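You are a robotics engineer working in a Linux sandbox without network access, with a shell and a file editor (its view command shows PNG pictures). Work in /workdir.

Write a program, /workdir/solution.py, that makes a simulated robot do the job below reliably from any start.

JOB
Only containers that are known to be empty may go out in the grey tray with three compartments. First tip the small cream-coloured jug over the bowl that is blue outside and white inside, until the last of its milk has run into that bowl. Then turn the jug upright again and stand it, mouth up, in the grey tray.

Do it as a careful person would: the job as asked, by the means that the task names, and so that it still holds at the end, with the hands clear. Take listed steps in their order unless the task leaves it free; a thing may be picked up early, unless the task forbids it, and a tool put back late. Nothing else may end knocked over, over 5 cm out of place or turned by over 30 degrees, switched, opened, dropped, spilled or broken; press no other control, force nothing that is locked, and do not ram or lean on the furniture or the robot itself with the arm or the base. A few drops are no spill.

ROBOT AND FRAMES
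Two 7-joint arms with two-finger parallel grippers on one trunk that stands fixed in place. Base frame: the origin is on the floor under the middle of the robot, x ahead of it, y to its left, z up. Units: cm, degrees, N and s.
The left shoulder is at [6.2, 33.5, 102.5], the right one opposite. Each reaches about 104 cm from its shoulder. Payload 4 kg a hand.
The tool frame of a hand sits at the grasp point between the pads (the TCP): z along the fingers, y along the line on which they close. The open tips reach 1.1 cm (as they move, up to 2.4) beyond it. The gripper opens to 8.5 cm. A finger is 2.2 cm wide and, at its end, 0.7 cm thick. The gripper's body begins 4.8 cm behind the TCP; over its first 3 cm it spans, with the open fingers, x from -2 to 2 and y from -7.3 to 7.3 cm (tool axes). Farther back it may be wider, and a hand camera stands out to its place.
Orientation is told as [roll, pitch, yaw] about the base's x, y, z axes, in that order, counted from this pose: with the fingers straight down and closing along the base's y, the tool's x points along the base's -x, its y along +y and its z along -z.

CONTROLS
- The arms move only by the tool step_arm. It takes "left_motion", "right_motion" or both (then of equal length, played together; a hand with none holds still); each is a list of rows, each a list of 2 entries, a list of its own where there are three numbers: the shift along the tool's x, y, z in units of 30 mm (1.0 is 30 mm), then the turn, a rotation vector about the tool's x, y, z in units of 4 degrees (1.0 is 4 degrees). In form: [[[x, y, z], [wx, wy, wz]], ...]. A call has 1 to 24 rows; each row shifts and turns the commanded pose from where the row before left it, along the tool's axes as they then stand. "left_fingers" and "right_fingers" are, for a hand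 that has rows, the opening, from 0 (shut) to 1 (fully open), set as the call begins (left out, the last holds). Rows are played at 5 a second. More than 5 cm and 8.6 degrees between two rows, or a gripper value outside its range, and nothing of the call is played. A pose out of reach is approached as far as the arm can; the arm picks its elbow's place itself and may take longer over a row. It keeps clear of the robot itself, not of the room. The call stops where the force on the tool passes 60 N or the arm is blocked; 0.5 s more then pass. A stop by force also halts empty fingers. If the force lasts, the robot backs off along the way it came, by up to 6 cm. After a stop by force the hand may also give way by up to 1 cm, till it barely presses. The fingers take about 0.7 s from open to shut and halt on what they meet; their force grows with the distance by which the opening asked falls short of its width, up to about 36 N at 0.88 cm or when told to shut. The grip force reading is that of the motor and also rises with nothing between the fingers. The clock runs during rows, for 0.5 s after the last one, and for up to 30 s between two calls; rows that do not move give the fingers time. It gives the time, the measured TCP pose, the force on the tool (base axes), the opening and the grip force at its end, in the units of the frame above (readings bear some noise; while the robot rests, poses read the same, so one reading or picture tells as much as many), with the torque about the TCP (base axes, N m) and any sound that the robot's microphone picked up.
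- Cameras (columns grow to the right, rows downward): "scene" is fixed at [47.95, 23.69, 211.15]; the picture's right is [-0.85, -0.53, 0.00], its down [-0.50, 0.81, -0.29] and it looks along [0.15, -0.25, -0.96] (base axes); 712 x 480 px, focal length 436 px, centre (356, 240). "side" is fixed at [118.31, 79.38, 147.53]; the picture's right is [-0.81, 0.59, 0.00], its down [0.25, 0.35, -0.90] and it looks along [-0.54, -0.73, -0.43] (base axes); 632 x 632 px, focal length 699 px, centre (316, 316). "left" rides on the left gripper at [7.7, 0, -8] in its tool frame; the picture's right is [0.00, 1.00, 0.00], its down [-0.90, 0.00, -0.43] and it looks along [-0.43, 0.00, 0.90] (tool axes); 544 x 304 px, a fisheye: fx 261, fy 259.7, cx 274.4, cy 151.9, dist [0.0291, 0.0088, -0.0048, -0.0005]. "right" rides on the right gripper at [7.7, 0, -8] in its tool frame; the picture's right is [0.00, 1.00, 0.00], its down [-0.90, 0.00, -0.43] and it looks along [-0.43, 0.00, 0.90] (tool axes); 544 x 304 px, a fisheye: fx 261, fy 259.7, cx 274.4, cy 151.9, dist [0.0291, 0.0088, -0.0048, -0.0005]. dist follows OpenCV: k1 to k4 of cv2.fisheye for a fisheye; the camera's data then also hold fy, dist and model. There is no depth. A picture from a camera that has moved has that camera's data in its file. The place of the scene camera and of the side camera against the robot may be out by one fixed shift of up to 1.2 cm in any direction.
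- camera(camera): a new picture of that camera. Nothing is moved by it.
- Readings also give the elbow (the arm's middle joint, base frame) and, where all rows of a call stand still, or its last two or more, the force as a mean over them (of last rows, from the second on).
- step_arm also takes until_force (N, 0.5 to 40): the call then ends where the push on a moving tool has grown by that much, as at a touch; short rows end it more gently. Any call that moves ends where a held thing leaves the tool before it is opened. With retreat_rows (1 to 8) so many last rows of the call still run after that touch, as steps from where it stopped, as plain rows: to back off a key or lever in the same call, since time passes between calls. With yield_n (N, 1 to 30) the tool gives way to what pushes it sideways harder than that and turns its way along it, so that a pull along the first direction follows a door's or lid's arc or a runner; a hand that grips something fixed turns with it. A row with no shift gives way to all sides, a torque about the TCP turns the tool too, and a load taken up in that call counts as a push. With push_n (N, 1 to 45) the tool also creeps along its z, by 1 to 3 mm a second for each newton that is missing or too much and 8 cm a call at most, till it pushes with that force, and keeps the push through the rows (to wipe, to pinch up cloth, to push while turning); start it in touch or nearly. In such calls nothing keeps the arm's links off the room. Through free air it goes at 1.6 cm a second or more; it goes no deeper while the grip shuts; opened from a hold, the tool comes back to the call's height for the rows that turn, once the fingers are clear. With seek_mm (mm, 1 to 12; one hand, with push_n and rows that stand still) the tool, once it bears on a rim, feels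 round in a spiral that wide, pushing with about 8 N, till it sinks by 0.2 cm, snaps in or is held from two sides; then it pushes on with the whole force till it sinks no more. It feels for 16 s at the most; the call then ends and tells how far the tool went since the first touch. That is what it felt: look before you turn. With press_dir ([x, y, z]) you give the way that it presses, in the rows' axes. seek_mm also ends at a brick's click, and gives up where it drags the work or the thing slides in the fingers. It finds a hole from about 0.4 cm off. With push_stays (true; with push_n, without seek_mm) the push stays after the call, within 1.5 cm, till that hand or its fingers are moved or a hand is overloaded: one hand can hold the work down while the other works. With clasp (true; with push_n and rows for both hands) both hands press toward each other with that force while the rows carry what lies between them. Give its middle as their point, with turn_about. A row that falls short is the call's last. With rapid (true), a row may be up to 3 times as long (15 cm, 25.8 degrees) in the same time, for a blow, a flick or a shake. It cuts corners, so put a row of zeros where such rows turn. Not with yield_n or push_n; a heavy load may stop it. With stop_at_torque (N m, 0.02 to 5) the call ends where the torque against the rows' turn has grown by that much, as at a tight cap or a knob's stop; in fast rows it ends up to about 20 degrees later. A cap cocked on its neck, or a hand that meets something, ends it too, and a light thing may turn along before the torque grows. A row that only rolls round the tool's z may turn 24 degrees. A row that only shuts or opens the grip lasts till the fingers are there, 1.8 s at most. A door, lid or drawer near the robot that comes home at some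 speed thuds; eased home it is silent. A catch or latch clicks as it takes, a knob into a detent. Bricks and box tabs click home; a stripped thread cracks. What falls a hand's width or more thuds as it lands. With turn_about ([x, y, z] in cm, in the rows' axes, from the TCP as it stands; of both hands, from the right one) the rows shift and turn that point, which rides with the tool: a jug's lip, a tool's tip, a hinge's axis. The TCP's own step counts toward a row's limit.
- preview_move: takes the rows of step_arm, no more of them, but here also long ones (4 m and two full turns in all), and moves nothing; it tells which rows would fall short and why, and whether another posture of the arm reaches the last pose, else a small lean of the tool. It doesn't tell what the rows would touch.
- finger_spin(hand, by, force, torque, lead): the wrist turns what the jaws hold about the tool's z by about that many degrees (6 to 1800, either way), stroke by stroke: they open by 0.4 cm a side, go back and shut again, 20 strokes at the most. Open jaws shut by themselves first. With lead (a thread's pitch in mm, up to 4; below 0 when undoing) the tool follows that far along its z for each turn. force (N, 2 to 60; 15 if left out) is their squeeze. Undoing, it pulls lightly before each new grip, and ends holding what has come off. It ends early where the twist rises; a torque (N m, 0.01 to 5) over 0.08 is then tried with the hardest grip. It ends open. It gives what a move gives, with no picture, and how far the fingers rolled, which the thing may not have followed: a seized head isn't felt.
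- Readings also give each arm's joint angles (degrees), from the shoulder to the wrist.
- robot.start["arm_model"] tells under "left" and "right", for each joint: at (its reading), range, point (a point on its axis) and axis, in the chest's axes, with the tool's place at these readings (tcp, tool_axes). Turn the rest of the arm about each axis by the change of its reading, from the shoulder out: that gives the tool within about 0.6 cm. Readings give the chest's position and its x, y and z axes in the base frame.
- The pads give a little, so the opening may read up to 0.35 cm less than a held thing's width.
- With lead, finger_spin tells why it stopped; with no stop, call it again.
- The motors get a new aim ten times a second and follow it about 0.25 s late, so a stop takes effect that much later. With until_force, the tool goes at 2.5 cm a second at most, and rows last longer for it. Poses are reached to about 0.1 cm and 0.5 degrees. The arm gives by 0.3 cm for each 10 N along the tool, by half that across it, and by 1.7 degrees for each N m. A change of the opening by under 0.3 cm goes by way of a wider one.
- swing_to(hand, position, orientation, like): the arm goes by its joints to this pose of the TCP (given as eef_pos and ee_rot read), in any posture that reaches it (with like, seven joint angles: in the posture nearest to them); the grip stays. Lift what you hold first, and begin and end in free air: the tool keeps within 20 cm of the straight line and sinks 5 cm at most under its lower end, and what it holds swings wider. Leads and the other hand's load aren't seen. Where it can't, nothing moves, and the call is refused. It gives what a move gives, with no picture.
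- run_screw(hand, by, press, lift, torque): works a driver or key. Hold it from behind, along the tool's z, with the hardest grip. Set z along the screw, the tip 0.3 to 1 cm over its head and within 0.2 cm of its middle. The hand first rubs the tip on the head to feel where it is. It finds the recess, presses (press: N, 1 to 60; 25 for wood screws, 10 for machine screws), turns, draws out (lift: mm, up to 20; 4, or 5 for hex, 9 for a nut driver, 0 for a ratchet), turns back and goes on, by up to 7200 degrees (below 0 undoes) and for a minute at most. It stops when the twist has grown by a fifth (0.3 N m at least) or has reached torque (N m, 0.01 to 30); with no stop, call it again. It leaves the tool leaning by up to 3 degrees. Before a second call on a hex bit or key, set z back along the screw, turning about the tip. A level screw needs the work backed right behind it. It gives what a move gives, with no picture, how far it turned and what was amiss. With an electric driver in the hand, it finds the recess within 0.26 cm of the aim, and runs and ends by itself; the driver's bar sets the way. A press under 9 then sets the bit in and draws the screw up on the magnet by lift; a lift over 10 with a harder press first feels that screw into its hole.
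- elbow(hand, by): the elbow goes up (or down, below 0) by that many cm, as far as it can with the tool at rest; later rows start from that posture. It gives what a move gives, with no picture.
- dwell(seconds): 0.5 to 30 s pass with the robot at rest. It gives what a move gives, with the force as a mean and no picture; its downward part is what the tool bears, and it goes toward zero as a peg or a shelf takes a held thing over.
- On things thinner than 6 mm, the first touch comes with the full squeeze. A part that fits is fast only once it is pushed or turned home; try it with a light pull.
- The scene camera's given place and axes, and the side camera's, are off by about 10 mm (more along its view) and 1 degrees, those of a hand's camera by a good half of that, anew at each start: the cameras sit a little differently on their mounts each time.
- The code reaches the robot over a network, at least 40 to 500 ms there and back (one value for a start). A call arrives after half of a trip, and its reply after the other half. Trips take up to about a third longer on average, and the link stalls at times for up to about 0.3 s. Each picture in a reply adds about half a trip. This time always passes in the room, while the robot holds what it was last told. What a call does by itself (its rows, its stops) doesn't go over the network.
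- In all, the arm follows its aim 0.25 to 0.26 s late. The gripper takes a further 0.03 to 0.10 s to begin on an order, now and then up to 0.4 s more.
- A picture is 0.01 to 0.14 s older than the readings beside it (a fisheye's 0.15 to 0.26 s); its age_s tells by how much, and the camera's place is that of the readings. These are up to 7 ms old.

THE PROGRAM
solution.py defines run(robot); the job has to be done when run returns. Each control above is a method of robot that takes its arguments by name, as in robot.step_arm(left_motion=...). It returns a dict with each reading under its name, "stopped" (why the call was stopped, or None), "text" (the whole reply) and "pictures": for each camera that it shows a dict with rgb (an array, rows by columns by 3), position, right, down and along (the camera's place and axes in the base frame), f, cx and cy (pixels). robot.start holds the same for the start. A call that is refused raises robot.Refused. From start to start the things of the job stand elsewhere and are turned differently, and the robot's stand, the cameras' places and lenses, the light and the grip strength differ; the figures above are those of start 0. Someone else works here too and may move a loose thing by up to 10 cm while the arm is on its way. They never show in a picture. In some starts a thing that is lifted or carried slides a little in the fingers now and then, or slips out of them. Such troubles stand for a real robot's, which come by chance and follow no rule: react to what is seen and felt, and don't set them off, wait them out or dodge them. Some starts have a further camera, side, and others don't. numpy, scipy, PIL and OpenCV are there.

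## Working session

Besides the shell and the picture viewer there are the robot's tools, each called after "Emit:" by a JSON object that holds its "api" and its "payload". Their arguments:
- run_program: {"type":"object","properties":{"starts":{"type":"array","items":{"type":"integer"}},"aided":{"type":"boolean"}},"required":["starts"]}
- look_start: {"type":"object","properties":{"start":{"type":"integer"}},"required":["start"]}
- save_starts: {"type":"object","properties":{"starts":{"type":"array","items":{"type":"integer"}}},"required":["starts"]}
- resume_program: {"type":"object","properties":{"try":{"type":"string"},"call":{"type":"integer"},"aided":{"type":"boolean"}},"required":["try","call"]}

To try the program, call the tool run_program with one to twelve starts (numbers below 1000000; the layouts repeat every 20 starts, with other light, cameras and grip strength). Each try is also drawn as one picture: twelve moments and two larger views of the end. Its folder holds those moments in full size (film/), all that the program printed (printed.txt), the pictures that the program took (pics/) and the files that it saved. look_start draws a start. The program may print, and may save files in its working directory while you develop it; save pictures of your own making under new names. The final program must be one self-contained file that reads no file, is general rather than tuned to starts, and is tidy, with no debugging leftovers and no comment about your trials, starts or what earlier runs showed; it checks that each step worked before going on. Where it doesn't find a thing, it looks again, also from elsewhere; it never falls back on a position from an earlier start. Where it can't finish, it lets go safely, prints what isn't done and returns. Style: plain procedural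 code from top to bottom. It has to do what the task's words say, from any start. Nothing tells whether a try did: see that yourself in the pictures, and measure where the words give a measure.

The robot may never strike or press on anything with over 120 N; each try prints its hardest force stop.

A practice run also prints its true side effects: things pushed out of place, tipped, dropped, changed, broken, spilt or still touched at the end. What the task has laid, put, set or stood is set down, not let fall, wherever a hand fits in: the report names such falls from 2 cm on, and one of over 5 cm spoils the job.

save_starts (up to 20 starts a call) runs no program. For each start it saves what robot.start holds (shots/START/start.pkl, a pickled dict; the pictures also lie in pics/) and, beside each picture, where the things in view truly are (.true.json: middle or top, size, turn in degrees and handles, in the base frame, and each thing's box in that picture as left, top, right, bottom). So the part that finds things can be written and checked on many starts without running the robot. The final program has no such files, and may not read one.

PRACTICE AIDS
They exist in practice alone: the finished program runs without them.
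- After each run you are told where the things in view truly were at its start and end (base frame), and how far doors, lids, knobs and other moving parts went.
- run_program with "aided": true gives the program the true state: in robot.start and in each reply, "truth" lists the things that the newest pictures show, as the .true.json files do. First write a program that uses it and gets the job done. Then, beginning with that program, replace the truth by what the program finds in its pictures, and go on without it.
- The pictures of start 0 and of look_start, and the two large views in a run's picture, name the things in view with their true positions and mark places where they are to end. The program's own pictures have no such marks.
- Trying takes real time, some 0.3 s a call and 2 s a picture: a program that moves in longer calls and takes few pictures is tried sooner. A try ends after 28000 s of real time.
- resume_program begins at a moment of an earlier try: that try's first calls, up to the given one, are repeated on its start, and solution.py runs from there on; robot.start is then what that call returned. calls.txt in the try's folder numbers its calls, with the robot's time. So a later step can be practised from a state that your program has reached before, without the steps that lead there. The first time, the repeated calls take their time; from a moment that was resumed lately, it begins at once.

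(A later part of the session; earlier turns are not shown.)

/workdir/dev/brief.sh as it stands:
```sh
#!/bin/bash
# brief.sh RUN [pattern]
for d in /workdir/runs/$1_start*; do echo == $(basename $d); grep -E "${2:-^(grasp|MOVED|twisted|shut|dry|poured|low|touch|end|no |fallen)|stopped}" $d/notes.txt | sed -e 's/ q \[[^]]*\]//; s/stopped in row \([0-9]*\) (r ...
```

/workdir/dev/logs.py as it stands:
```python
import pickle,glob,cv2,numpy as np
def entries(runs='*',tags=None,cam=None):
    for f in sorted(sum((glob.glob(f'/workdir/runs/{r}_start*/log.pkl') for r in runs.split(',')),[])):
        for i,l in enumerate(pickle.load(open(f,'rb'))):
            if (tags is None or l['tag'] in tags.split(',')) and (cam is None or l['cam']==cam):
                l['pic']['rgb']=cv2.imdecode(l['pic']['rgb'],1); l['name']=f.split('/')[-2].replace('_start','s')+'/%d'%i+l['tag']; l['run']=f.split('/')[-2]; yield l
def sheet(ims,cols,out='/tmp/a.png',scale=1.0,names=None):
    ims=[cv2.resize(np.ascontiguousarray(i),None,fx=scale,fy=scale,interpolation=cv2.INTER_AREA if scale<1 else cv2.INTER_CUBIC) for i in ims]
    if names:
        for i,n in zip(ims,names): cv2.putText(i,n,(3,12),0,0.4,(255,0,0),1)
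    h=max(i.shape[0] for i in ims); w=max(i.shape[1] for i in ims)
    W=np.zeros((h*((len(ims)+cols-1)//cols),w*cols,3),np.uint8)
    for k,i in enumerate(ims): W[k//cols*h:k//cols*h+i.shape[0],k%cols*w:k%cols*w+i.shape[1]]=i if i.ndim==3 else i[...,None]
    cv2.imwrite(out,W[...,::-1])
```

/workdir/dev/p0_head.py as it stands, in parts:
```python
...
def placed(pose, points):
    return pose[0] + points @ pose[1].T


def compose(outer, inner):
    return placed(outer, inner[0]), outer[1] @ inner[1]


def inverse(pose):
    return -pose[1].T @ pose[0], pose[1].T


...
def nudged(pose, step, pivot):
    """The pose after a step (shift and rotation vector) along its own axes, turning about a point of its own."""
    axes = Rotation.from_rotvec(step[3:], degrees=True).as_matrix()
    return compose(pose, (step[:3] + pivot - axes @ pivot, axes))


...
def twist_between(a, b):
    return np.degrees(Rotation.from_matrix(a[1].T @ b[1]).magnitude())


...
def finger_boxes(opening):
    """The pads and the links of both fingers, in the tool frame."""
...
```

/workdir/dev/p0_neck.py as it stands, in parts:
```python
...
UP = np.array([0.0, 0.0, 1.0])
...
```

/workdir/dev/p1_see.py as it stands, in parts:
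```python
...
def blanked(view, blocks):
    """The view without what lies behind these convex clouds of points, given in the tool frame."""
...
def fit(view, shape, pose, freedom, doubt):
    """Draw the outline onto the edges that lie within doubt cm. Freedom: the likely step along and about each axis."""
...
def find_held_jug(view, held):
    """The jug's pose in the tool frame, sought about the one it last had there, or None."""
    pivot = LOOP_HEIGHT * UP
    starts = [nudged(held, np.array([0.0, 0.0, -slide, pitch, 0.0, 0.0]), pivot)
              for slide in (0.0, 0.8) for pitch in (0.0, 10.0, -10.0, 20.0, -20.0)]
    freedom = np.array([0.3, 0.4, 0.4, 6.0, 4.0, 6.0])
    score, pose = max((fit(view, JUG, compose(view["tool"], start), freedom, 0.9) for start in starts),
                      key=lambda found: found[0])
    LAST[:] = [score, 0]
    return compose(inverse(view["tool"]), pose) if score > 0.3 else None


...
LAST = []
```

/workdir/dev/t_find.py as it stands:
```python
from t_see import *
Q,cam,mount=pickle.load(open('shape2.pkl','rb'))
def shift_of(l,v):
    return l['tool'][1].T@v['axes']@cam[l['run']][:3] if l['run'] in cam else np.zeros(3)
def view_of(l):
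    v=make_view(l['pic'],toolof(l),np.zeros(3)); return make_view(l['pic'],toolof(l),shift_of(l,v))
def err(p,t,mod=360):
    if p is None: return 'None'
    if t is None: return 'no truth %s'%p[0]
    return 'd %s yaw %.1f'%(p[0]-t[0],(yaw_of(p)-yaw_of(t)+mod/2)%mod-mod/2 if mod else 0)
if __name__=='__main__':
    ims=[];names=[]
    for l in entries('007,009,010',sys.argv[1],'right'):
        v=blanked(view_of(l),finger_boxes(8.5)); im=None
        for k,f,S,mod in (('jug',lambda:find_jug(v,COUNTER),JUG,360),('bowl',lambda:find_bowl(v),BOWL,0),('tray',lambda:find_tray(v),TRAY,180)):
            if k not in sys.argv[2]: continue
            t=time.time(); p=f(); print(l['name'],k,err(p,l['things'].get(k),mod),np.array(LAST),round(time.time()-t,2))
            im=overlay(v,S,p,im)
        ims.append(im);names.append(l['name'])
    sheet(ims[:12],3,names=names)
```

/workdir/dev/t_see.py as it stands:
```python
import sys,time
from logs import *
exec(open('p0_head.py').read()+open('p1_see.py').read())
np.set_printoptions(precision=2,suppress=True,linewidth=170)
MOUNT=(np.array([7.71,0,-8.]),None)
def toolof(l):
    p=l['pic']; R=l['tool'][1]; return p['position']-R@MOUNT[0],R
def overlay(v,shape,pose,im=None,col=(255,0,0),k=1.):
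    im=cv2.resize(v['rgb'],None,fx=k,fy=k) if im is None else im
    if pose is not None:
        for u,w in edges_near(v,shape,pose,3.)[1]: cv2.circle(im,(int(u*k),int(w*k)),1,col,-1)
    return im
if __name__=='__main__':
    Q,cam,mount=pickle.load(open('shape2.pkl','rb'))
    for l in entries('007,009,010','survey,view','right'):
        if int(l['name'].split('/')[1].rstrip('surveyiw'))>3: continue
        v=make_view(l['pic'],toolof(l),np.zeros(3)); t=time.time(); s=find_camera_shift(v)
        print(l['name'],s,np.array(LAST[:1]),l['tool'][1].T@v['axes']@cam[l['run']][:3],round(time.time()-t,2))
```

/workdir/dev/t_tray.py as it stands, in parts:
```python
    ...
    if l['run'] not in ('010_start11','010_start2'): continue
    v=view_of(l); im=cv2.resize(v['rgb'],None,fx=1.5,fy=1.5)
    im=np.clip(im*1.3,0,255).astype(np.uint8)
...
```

View /tmp/a.png

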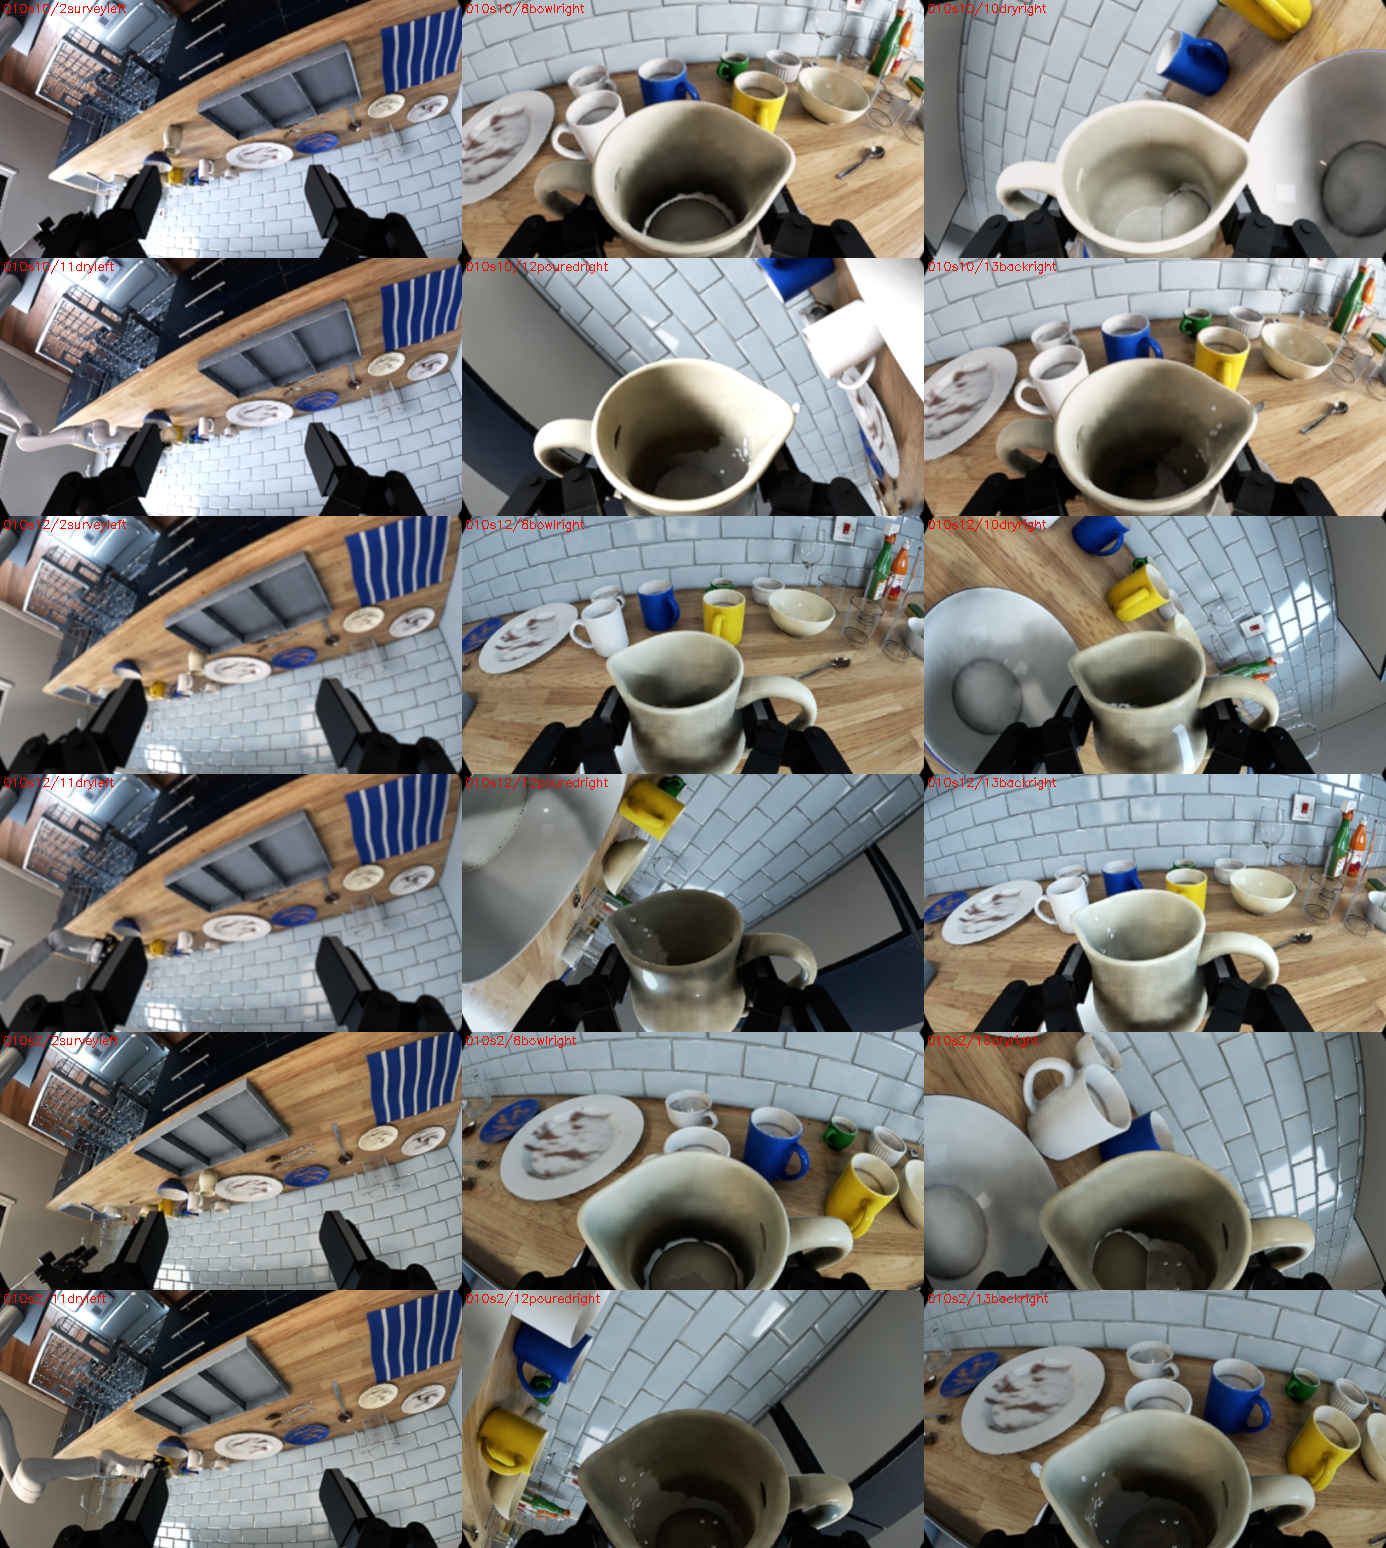

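```bash
cd /workdir/dev; cat > t_held.py <<'EOF'
from t_find import *
ims=[];names=[];held=None
for l in entries(sys.argv[1],'shut,lift,bowl,dry,poured,back,tray,low,touch','right'):
    true=compose(inverse(toolof(l)),l['things']['jug'])
    if l['tag']=='shut': held=true
    v=blanked(view_of(l),finger_boxes(l['width'])); t=time.time(); p=find_held_jug(v,held)
    def d(p): return '%s %s'%(placed(p,6.2*UP)-placed(true,6.2*UP),np.round(Rotation.from_matrix(true[1].T@p[1]).as_rotvec(degrees=True),0))
    print('%-18s'%l['name'],'prior',d(held),'| fit',d(p) if p is not None else None,'%.2f %.1fs'%(LAST[0],time.time()-t))
    if p is not None:
        held=p
        if twist_between(p,true)>5: ims.append(overlay(v,JUG,compose(v['tool'],p),overlay(v,JUG,l['things']['jug'],col=(0,255,0)))); names.append(l['name'])
if ims: sheet(ims[:12],3,names=names)
EOF
python t_held.py 009,010
```

```text
009s11/8shut       prior [0. 0. 0.] [0. 0. 0.] | fit [-0.03  0.26  0.  ] [-1. -0. -0.] 0.88 0.5s
009s11/9lift       prior [-0.01  0.23 -0.03] [-1. -0. -0.] | fit [ 0.    0.24 -0.  ] [-0. -0. -0.] 0.84 0.5s
009s11/10bowl      prior [-0.01  0.2   0.09] [-0. -0. -1.] | fit [-0.02  0.21  0.1 ] [-0. -1. -1.] 0.83 0.5s
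009s11/13dry       prior [-0.12  0.28  0.04] [-0. -1. -1.] | fit [-0.14  0.27  0.07] [-1. -1. -1.] 0.83 0.5s
009s11/14poured    prior [0.36 0.32 0.02] [1. 1. 1.] | fit [-0.07  0.3   0.  ] [-0. -0.  0.] 0.80 0.5s
009s11/15back      prior [ 0.1   0.27 -0.15] [3. 1. 2.] | fit [-0.11  0.26 -0.  ] [ 1. -1. -1.] 0.89 0.5s
009s11/18tray      prior [ 0.19  0.28 -0.07] [11.  2.  2.] | fit [0.02 0.22 0.  ] [-0. -0.  0.] 0.87 0.5s
009s11/19low       prior [-0.04  0.19 -0.  ] [-1. -0.  1.] | fit [-0.07  0.22  0.02] [-0. -0. -0.] 0.93 0.5s
009s11/20touch     prior [-0.02  0.26  0.01] [-0. -0. -0.] | fit [-0.02  0.25  0.02] [-0. -0. -0.] 0.92 0.5s
009s9/6shut        prior [0. 0. 0.] [0. 0. 0.] | fit [-0.03 -0.19 -0.  ] [ 1. -0.  0.] 0.82 0.5s
009s9/7lift        prior [-0.03 -0.28 -0.03] [ 1. -0.  0.] | fit [-0.03 -0.27 -0.02] [ 1. -0.  0.] 0.83 0.5s
009s9/8bowl        prior [ 0.25 -0.21 -0.04] [ 1. -1. -0.] | fit [-0.08 -0.25  0.04] [ 1. -0.  0.] 0.82 0.5s
009s9/11dry        prior [-0.03 -0.27  0.01] [-1. -0.  1.] | fit [-0.03 -0.27  0.01] [-1. -0.  1.] 0.79 0.4s
009s9/12poured     prior [ 0.17 -0.29 -0.  ] [-1.  3.  2.] | fit [-0.06 -0.25 -0.01] [ 1. -0.  1.] 0.84 0.3s
009s9/13back       prior [ 0.01 -0.24 -0.  ] [ 0. -0.  1.] | fit [-0.01 -0.22  0.07] [-0. -0.  1.] 0.84 0.3s
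009s9/16tray       prior [-0.04 -0.25  0.07] [-0. -1.  1.] | fit [-0.01 -0.23  0.  ] [ 0. -1.  1.] 0.84 0.5s
009s9/17low        prior [ 0.09 -0.26 -0.04] [-0.  1.  1.] | fit [-0.09 -0.25 -0.02] [ 1. -1.  0.] 0.89 0.5s
009s9/18touch      prior [-0.05 -0.24  0.01] [ 0. -1.  1.] | fit [-0.03 -0.25  0.02] [ 0. -1.  1.] 0.84 0.4s
010s10/6shut       prior [0. 0. 0.] [0. 0. 0.] | fit [-0.03 -0.09  0.01] [1. 0. 0.] 0.83 0.5s
010s10/7lift       prior [-0.01 -0.07 -0.02] [1. 0. 0.] | fit [-0.   -0.08  0.02] [1. 0. 1.] 0.81 0.6s
010s10/8bowl       prior [-0.01 -0.08 -0.04] [ 1.  0. -0.] | fit [ 0.02 -0.03 -0.06] [ 1.  0. -0.] 0.77 0.5s
010s10/10dry       prior [-0.07 -0.06 -0.02] [ 0.  0. -0.] | fit [-0.09 -0.06  0.04] [-0.  0. -0.] 0.79 0.5s
010s10/12poured    prior [-0.11 -0.06  0.05] [-0.  0. -0.] | fit [-0.09 -0.1  -0.01] [ 1. -0. -0.] 0.82 0.5s
010s10/13back      prior [-0.   -0.07 -0.02] [ 1. -0.  0.] | fit [-0.01 -0.03  0.15] [-1. -1.  1.] 0.73 0.5s
010s10/15tray      prior [-0.03 -0.06  0.12] [-1. -1.  1.] | fit [-0.06 -0.11 -0.03] [ 1.  1. -0.] 0.78 0.5s
010s10/16low       prior [-0.07 -0.13  0.05] [1. 1. 0.] | fit [-0.07 -0.11  0.03] [ 2.  1. -0.] 0.81 0.5s
010s10/17touch     prior [-0.03 -0.07  0.02] [ 1.  1. -0.] | fit [-0.03 -0.07  0.  ] [ 2.  0. -0.] 0.80 0.4s
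010s11/10shut      prior [0. 0. 0.] [0. 0. 0.] | fit [ 0.   -0.07 -0.05] [0. 0. 0.] 0.81 0.5s
010s11/11lift      prior [-0.   -0.1  -0.09] [0. 0. 0.] | fit [-0.01 -0.08 -0.07] [1. 0. 0.] 0.81 0.5s
010s11/12bowl      prior [ 0.51 -0.16 -0.16] [-2.  3. -2.] | fit [ 0.04 -0.12 -0.02] [ 0. -0.  1.] 0.85 0.5s
010s11/14dry       prior [-0.01 -0.15 -0.02] [ 1. -0.  1.] | fit [-0.03 -0.16 -0.01] [ 1. -0.  1.] 0.82 0.5s
010s11/16poured    prior [-0.09 -0.1  -0.  ] [ 1. -0.  0.] | fit [-0.06 -0.1  -0.06] [ 2. -0. -0.] 0.84 0.5s
010s11/17back      prior [ 0.16 -0.12 -0.12] [-2.  2. -2.] | fit [-0.01 -0.1  -0.02] [ 1.  0. -0.] 0.91 0.6s
010s11/19tray      prior [ 0.05 -0.09 -0.06] [-2.  0. -1.] | fit [ 0.06 -0.1  -0.04] [ 0.  0. -0.] 0.81 0.5s
010s11/20low       prior [-0.02 -0.01 -0.04] [ 1.  0. -1.] | fit [-0.06 -0.04 -0.04] [ 1.  0. -0.] 0.92 0.5s
010s11/21touch     prior [-0.03 -0.1  -0.04] [ 0. -0. -0.] | fit [-0.01 -0.08 -0.03] [ 0. -0. -0.] 0.89 0.4s
010s12/6shut       prior [0. 0. 0.] [0. 0. 0.] | fit [ 0.05  0.15 -0.02] [ 0. -0. -1.] 0.79 0.5s
010s12/7lift       prior [ 0.79  0.18 -0.6 ] [7. 5. 3.] | fit [ 0.02  0.09 -0.03] [-0. -0. -0.] 0.84 0.4s
010s12/8bowl       prior [ 0.16  0.06 -0.02] [ 5.  1. -0.] | fit [0.13 0.08 0.11] [-0.  0. -0.] 0.83 0.3s
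010s12/10dry       prior [0.11 0.15 0.07] [-1.  0. -1.] | fit [0.06 0.14 0.12] [-1.  0. -1.] 0.81 0.3s
010s12/12poured    prior [0.02 0.14 0.1 ] [ 1.  0. -1.] | fit [-0.01  0.14  0.04] [ 0. -0. -1.] 0.87 0.5s
010s12/13back      prior [0.13 0.12 0.05] [ 1.  1. -0.] | fit [0.18 0.12 0.08] [-0.  1. -1.] 0.85 0.5s
010s12/15tray      prior [0.04 0.09 0.13] [-0. -0. -0.] | fit [0.08 0.07 0.06] [-1. -0. -0.] 0.84 0.5s
010s12/16low       prior [0.1  0.09 0.01] [ 0.  1. -0.] | fit [0.06 0.09 0.05] [0. 1. 0.] 0.90 0.5s
010s12/17touch     prior [0.09 0.1  0.03] [-1.  1.  0.] | fit [ 0.12  0.11 -0.01] [-1.  0. -0.] 0.88 0.5s
010s18/10shut      prior [0. 0. 0.] [0. 0. 0.] | fit [0.17 0.14 0.15] [ 13.   3. -10.] 0.85 0.5s
010s18/11lift      prior [0.17 0.19 0.17] [ 13.   3. -10.] | fit [0.19 0.26 0.17] [ 13.   1. -11.] 0.90 0.4s
010s18/12bowl      prior [0.77 0.27 0.17] [ 13.   2. -15.] | fit [0.31 0.26 0.14] [ 15.   0. -11.] 0.91 0.5s
010s18/14dry       prior [0.24 0.32 0.17] [ 14.   0. -11.] | fit [0.21 0.29 0.14] [ 12.   0. -11.] 0.82 0.5s
010s18/16poured    prior [0.18 0.23 0.13] [ 13.   0. -11.] | fit [0.16 0.25 0.22] [ 14.   1. -12.] 0.81 0.5s
010s18/17back      prior [0.3  0.19 0.25] [ 14.   1. -12.] | fit [0.34 0.2  0.2 ] [ 14.   0. -11.] 0.88 0.3s
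010s18/19tray      prior [0.27 0.33 0.17] [ 14.   0. -11.] | fit [0.26 0.28 0.18] [ 14.   0. -11.] 0.85 0.3s
010s18/20low       prior [0.3  0.2  0.17] [ 15.   0. -11.] | fit [0.3  0.21 0.19] [ 16.   0. -11.] 0.88 0.3s
010s18/21touch     prior [0.3  0.24 0.13] [ 14.   0. -11.] | fit [0.32 0.25 0.14] [ 14.   0. -11.] 0.91 0.5s
010s2/6shut        prior [0. 0. 0.] [0. 0. 0.] | fit [0.2  0.15 0.12] [ 13.   4. -10.] 0.80 0.5s
010s2/7lift        prior [0.18 0.16 0.1 ] [ 13.   4. -10.] | fit [0.15 0.15 0.07] [ 12.   3. -10.] 0.78 0.4s
010s2/8bowl        prior [0.12 0.16 0.01] [ 12.   3. -10.] | fit [0.25 0.23 0.2 ] [ 16.   2. -10.] 0.73 0.4s
010s2/10dry        prior [0.33 0.2  0.27] [ 15.   2. -11.] | fit [0.26 0.19 0.28] [ 14.   1. -11.] 0.80 0.5s
010s2/12poured     prior [0.2  0.22 0.29] [ 13.   1. -12.] | fit [0.13 0.24 0.26] [ 13.   0. -11.] 0.84 0.4s
010s2/13back       prior [0.11 0.25 0.22] [ 14.  -0. -11.] | fit [0.2  0.3  0.15] [ 15.  -0. -11.] 0.77 0.5s
010s2/15tray       prior [0.23 0.22 0.25] [ 13.  -0. -12.] | fit [0.2  0.16 0.22] [ 13.   1. -11.] 0.90 0.4s
010s2/16low        prior [0.26 0.16 0.18] [ 14.   1. -11.] | fit [0.25 0.17 0.13] [ 13.  -0. -11.] 0.89 0.4s
010s2/17touch      prior [0.25 0.18 0.15] [ 13.  -0. -11.] | fit [0.25 0.17 0.22] [ 14.   1. -11.] 0.88 0.4s
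010s5/6shut        prior [0. 0. 0.] [0. 0. 0.] | fit [-0.03  0.14 -0.08] [-1.  1. -0.] 0.82 0.5s
010s5/7lift        prior [-0.07  0.11 -0.02] [-1.  1. -0.] | fit [-0.07  0.11 -0.01] [-1.  1. -0.] 0.82 0.5s
010s5/8bowl        prior [ 0.02  0.13 -0.03] [-1.  1. -0.] | fit [ 0.02  0.11 -0.07] [-1.  1. -0.] 0.77 0.4s
010s5/10dry        prior [-0.15  0.1  -0.13] [-1.  1.  0.] | fit [-0.15  0.11 -0.17] [-2.  1. -0.] 0.80 0.5s
010s5/12poured     prior [-0.13  0.15 -0.12] [-3.  1. -0.] | fit [-0.15  0.19 -0.09] [-3.  0.  1.] 0.78 0.5s
010s5/13back       prior [-0.13  0.08 -0.08] [-3. -0.  0.] | fit [-0.08  0.03 -0.1 ] [-3.  0. -0.] 0.76 0.5s
010s5/15tray       prior [-0.04  0.11 -0.16] [-4.  0. -0.] | fit [-0.04  0.12 -0.11] [-3.  0. -1.] 0.80 0.5s
010s5/16low        prior [ 0.07  0.12 -0.01] [-5.  1. -1.] | fit [ 0.05  0.14 -0.01] [-5.  1. -1.] 0.78 0.5s
010s5/17touch      prior [-0.04  0.1  -0.13] [-1.  1. -0.] | fit [-0.05  0.11 -0.15] [-1.  1. -0.] 0.81 0.5s
```

View /tmp/a.png

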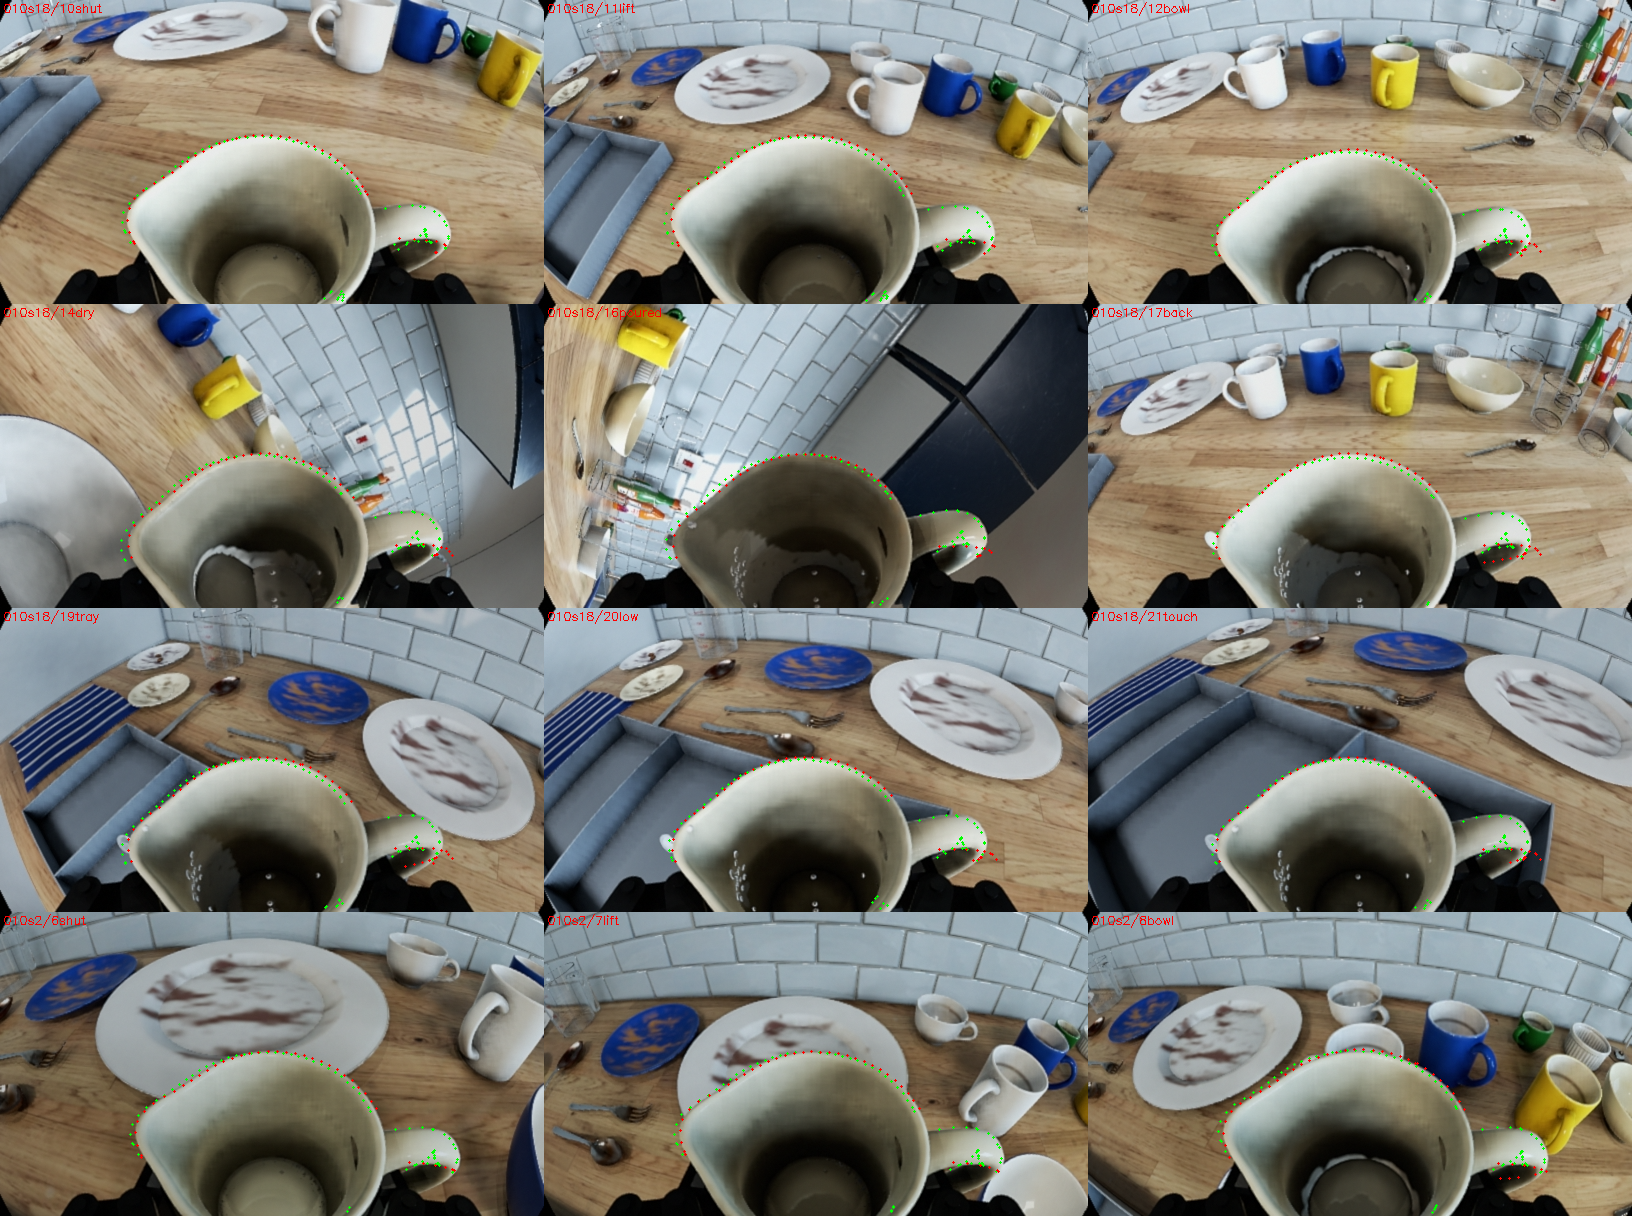

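```bash
cd /workdir/dev; bash brief.sh 010 '^(grasp|in |shut|lift|low|touch|open|end)' | grep -A9 -E 'start(18|2)$'; python - <<'EOF'
from logs import *
for l in entries('010','in,shut,lift,open','right'):
    if l['run'] in('010_start2','010_start18'): print(l['name'],l['raw']['milk jug'])
EOF
```

```text
== 010_start18
grasp dip 35 off 45 askew 23 -65.0
in 27.1 err 0.12/0.4 w 8.53 g 0 ez 132 yaw -11 tilt 0 inhand [0. 0. 8.5]
grasp dip 20 off 88 askew 2 None
in 50.0 err 0.08/0.2 w 8.47 g 0 ez 133 yaw -75 tilt 0 inhand [0.1 0.9 5.9]
shut 52.1 err 0.07/0.3 w 7.00 g 42 ez 133 yaw -75 tilt 0 inhand [0.1 0.7 6. ] rel [0 0 0]
lift 54.9 err 0.22/0.2 w 7.00 g 43 ez 139 yaw -75 tilt 0 inhand [0.1 0.7 6. ] rel [0 0 0]
low 89.7 err 0.20/0.4 w 6.76 g 42 ez 129 yaw -62 tilt 1 inhand [0.3 0.9 6.5] rel [ 3 -1 -2]
touch 95.8 touch@9 err 0.00/0.0 w 6.76 g 42 ez 125 yaw -51 tilt 2 inhand [0.3 0.9 6.5] rel [ 3 0 -3]
open 98.0 err 0.01/0.0 w 8.48 g 0 ez 125 yaw -51 tilt 0 inhand [0.3 0.8 6.7] rel [ 4 -2 -3]
--
== 010_start2
grasp dip 20 off 92 askew -11 None
in 23.0 err 0.09/0.1 w 8.52 g 0 ez 122 yaw -87 tilt 0 inhand [0. 0.5 6. ]
shut 24.5 err 0.18/0.2 w 6.99 g 24 ez 121 yaw -86 tilt 0 inhand [0.2 0.4 6.1] rel [0 0 0]
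lift 26.8 err 0.14/0.2 w 6.99 g 24 ez 127 yaw -86 tilt 0 inhand [0.2 0.4 6.2] rel [0 0 0]
low 57.6 err 0.13/0.3 w 6.99 g 24 ez 136 yaw -60 tilt 2 inhand [0.1 0.5 6.2] rel [0 0 0]
touch 63.1 touch@9 err 0.00/0.0 w 6.99 g 23 ez 134 yaw -60 tilt 0 inhand [0.1 0.5 6.2] rel [0 0 0]
open 64.7 err 0.09/0.1 w 8.52 g 0 ez 134 yaw -60 tilt 0 inhand [0.2 0.4 6.2] rel [0 0 1]
end 69.6 err 0.06/0.3 w 8.52 g 0 ez 141 yaw -60 tilt 0 inhand [ 0.3 -13. 21. ] rel [ 0 12 0]
== 010_start5
010s18/5in {'name': 'milk jug', 'centre': [78.0, -20.2, 96.0], 'size': [11.5, 7.5, 10.0], 'yaw': -11.0, 'tilt': 0, 'foot_top_z': [91.0, 101.0], 'handles': [[83.2, -21.2, 97.4]]}
010s18/9in {'name': 'milk jug', 'centre': [76.5, -21.6, 96.0], 'size': [11.5, 7.5, 10.0], 'yaw': -75.0, 'tilt': 0, 'foot_top_z': [91.0, 101.0], 'handles': [[77.9, -26.8, 97.4]]}
010s18/10shut {'name': 'milk jug', 'centre': [76.6, -21.4, 96.0], 'size': [11.5, 7.5, 10.0], 'yaw': -75.0, 'tilt': 0, 'foot_top_z': [91.0, 101.0], 'handles': [[78.0, -26.5, 97.4]]}
010s18/11lift {'name': 'milk jug', 'centre': [76.7, -21.4, 107.1], 'size': [11.5, 7.5, 10.0], 'yaw': -75.0, 'tilt': 0, 'foot_top_z': [102.1, 112.1], 'handles': [[78.2, -26.6, 108.4]]}
010s18/22open {'name': 'milk jug', 'centre': [81.4, 13.9, 96.3], 'size': [11.5, 7.5, 10.0], 'yaw': -51.0, 'tilt': 0, 'foot_top_z': [91.3, 101.4], 'handles': [[84.8, 9.7, 97.7]]}
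010s2/5in {'name': 'milk jug', 'centre': [93.4, -9.6, 96.0], 'size': [11.5, 7.5, 10.0], 'yaw': -87.0, 'tilt': 0, 'foot_top_z': [91.0, 101.0], 'handles': [[93.7, -15.0, 97.4]]}
010s2/6shut {'name': 'milk jug', 'centre': [93.5, -9.4, 96.0], 'size': [11.5, 7.5, 10.0], 'yaw': -86.0, 'tilt': 0, 'foot_top_z': [91.0, 101.0], 'handles': [[93.8, -14.8, 97.4]]}
010s2/7lift {'name': 'milk jug', 'centre': [93.5, -9.4, 107.1], 'size': [11.5, 7.5, 10.0], 'yaw': -86.0, 'tilt': 0, 'foot_top_z': [102.1, 112.1], 'handles': [[93.8, -14.7, 108.5]]}
010s2/18open {'name': 'milk jug', 'centre': [74.6, -8.8, 96.3], 'size': [11.5, 7.5, 10.0], 'yaw': -60.0, 'tilt': 0, 'foot_top_z': [91.3, 101.3], 'handles': [[77.2, -13.4, 97.7]]}
```

```bash
cd /workdir/dev; python - <<'EOF'
s=open('p1_see.py').read()
s=s.replace('''    starts = [nudged(held, np.array([0.0, 0.0, -slide, pitch, 0.0, 0.0]), pivot)''','''    top = dict(JUG, skins=[JUG["skins"][0][:, 17:], JUG["skins"][1][:11]])
    starts = [nudged(held, np.array([0.0, 0.0, -slide, pitch, 0.0, 0.0]), pivot)''').replace('fit(view, JUG, compose(view["tool"], start), freedom, 0.9)','fit(view, top, compose(view["tool"], start), freedom, 0.9)')
open('p1_see.py','w').write(s)
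s=open('t_held.py').read()
s=s.replace("v=blanked(view_of(l),finger_boxes(l['width']))","v=view_of(l)").replace("'shut,lift","'in,shut,lift").replace("if l['tag']=='shut': held=true","if l['tag']=='in': held=nudged(true,np.array([0.4,0.4,0,0,0,4.]),6*UP)")
s=s.replace("    print('%-18s'","    E.append(np.r_[np.abs(placed(p,6.2*UP)-placed(true,6.2*UP)),np.abs(Rotation.from_matrix(true[1].T@p[1]).as_rotvec(degrees=True)),LAST[0]])\n    if twist_between(p,true)>3 or LAST[0]<0.7: print('%-18s'").replace("held=None","held=None;E=[]")
s+="E=np.array(E); print(len(E),np.median(E,0),E.max(0),E.min(0)[-1]); print(JUG['skins'][0][0,:,2],JUG['skins'][1][:,0,:3:2].T)\n"
open('t_held.py','w').write(s)
EOF
python t_held.py 009,010
```

```text
010s10/5in         prior [-0.14 -0.38 -0.39] [-0. -0.  4.] | fit [-0.  -0.1 -0.1] [ 2. -1.  0.] 0.70 0.4s
010s10/7lift       prior [ 0.01 -0.02 -0.17] [ 3.  1. -1.] | fit [ 0.07  0.01 -0.16] [ 2.  1. -0.] 0.68 0.4s
010s10/8bowl       prior [ 0.06  0.01 -0.22] [ 2.  1. -1.] | fit [ 0.04  0.03 -0.29] [ 3.  1. -1.] 0.67 0.3s
010s10/12poured    prior [-0.08  0.   -0.17] [ 2.  1. -1.] | fit [-0.25 -0.11 -0.3 ] [ 5. -0. -3.] 0.65 0.3s
010s10/13back      prior [-0.16 -0.08 -0.31] [ 5. -0. -2.] | fit [ 0.04  0.02 -0.23] [ 3.  1. -1.] 0.67 0.4s
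010s10/15tray      prior [ 0.02 -0.01 -0.25] [ 3.  1. -1.] | fit [ 0.03 -0.02 -0.27] [ 3.  1. -1.] 0.68 0.4s
010s10/16low       prior [ 0.01 -0.03 -0.19] [ 3.  1. -1.] | fit [-0.01 -0.04 -0.23] [ 4.  1. -1.] 0.69 0.4s
010s10/17touch     prior [ 0.03 -0.01 -0.23] [ 4.  1. -1.] | fit [ 0.02 -0.01 -0.22] [ 4.  1. -1.] 0.69 0.4s
010s11/5in         prior [-0.33  0.31 -0.34] [-0.  0.  4.] | fit [-0.15  0.23 -0.23] [ 4.  2. -2.] 0.91 0.4s
010s11/16poured    prior [-0.06 -0.02 -0.16] [ 3.  1. -1.] | fit [-0.06 -0.05 -0.18] [ 3.  0. -1.] 0.75 0.4s
010s18/5in         prior [ 0.32 -0.    0.46] [-0. -0.  4.] | fit [ 0.03  0.28 -0.09] [-3.  0.  1.] 0.76 0.2s
010s5/10dry        prior [-0.12  0.05 -0.25] [-2.  1.  0.] | fit [-0.14  0.07 -0.27] [-3.  1.  0.] 0.74 0.3s
010s5/12poured     prior [-0.13  0.12 -0.22] [-4.  1.  0.] | fit [-0.15  0.14 -0.28] [-5.  1.  0.] 0.80 0.4s
010s5/13back       prior [-0.12  0.03 -0.27] [-5.  0.  0.] | fit [-0.06 -0.01 -0.21] [-4.  0.  0.] 0.75 0.4s
010s5/15tray       prior [-0.03  0.08 -0.27] [-5.  1. -0.] | fit [-0.01  0.07 -0.26] [-5.  1. -0.] 0.75 0.3s
010s5/16low        prior [ 0.1   0.07 -0.16] [-6.  1. -0.] | fit [ 0.09  0.08 -0.18] [-6.  2. -0.] 0.75 0.2s
82 [0.04 0.12 0.06 1.03 0.48 0.34 0.78] [0.25 0.31 0.3  6.27 1.54 2.51 0.91] 0.6543622323860858
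[ 0.    0.15  0.55  0.95  1.34  1.74  2.13  2.54  2.95  3.37  3.79  4.2   4.62  5.03  5.44  5.85  6.26  6.67  7.09  7.5   7.92  8.34  8.76  9.18  9.6   9.86  9.95 10.01
 10.03 10.01  9.95  9.86  9.43] [[3.47 3.76 4.07 4.41 4.79 5.19 5.58 5.94 6.26 6.5  6.67 6.74 6.73 6.63 6.44 6.2  5.91 5.6  5.26 4.92 4.55 4.17 3.76 3.34]
 [7.51 7.92 8.16 8.3  8.34 8.3  8.17 7.96 7.68 7.35 6.98 6.6  6.22 5.83 5.44 5.05 4.68 4.33 4.01 3.71 3.43 3.17 2.92 2.68]]
```

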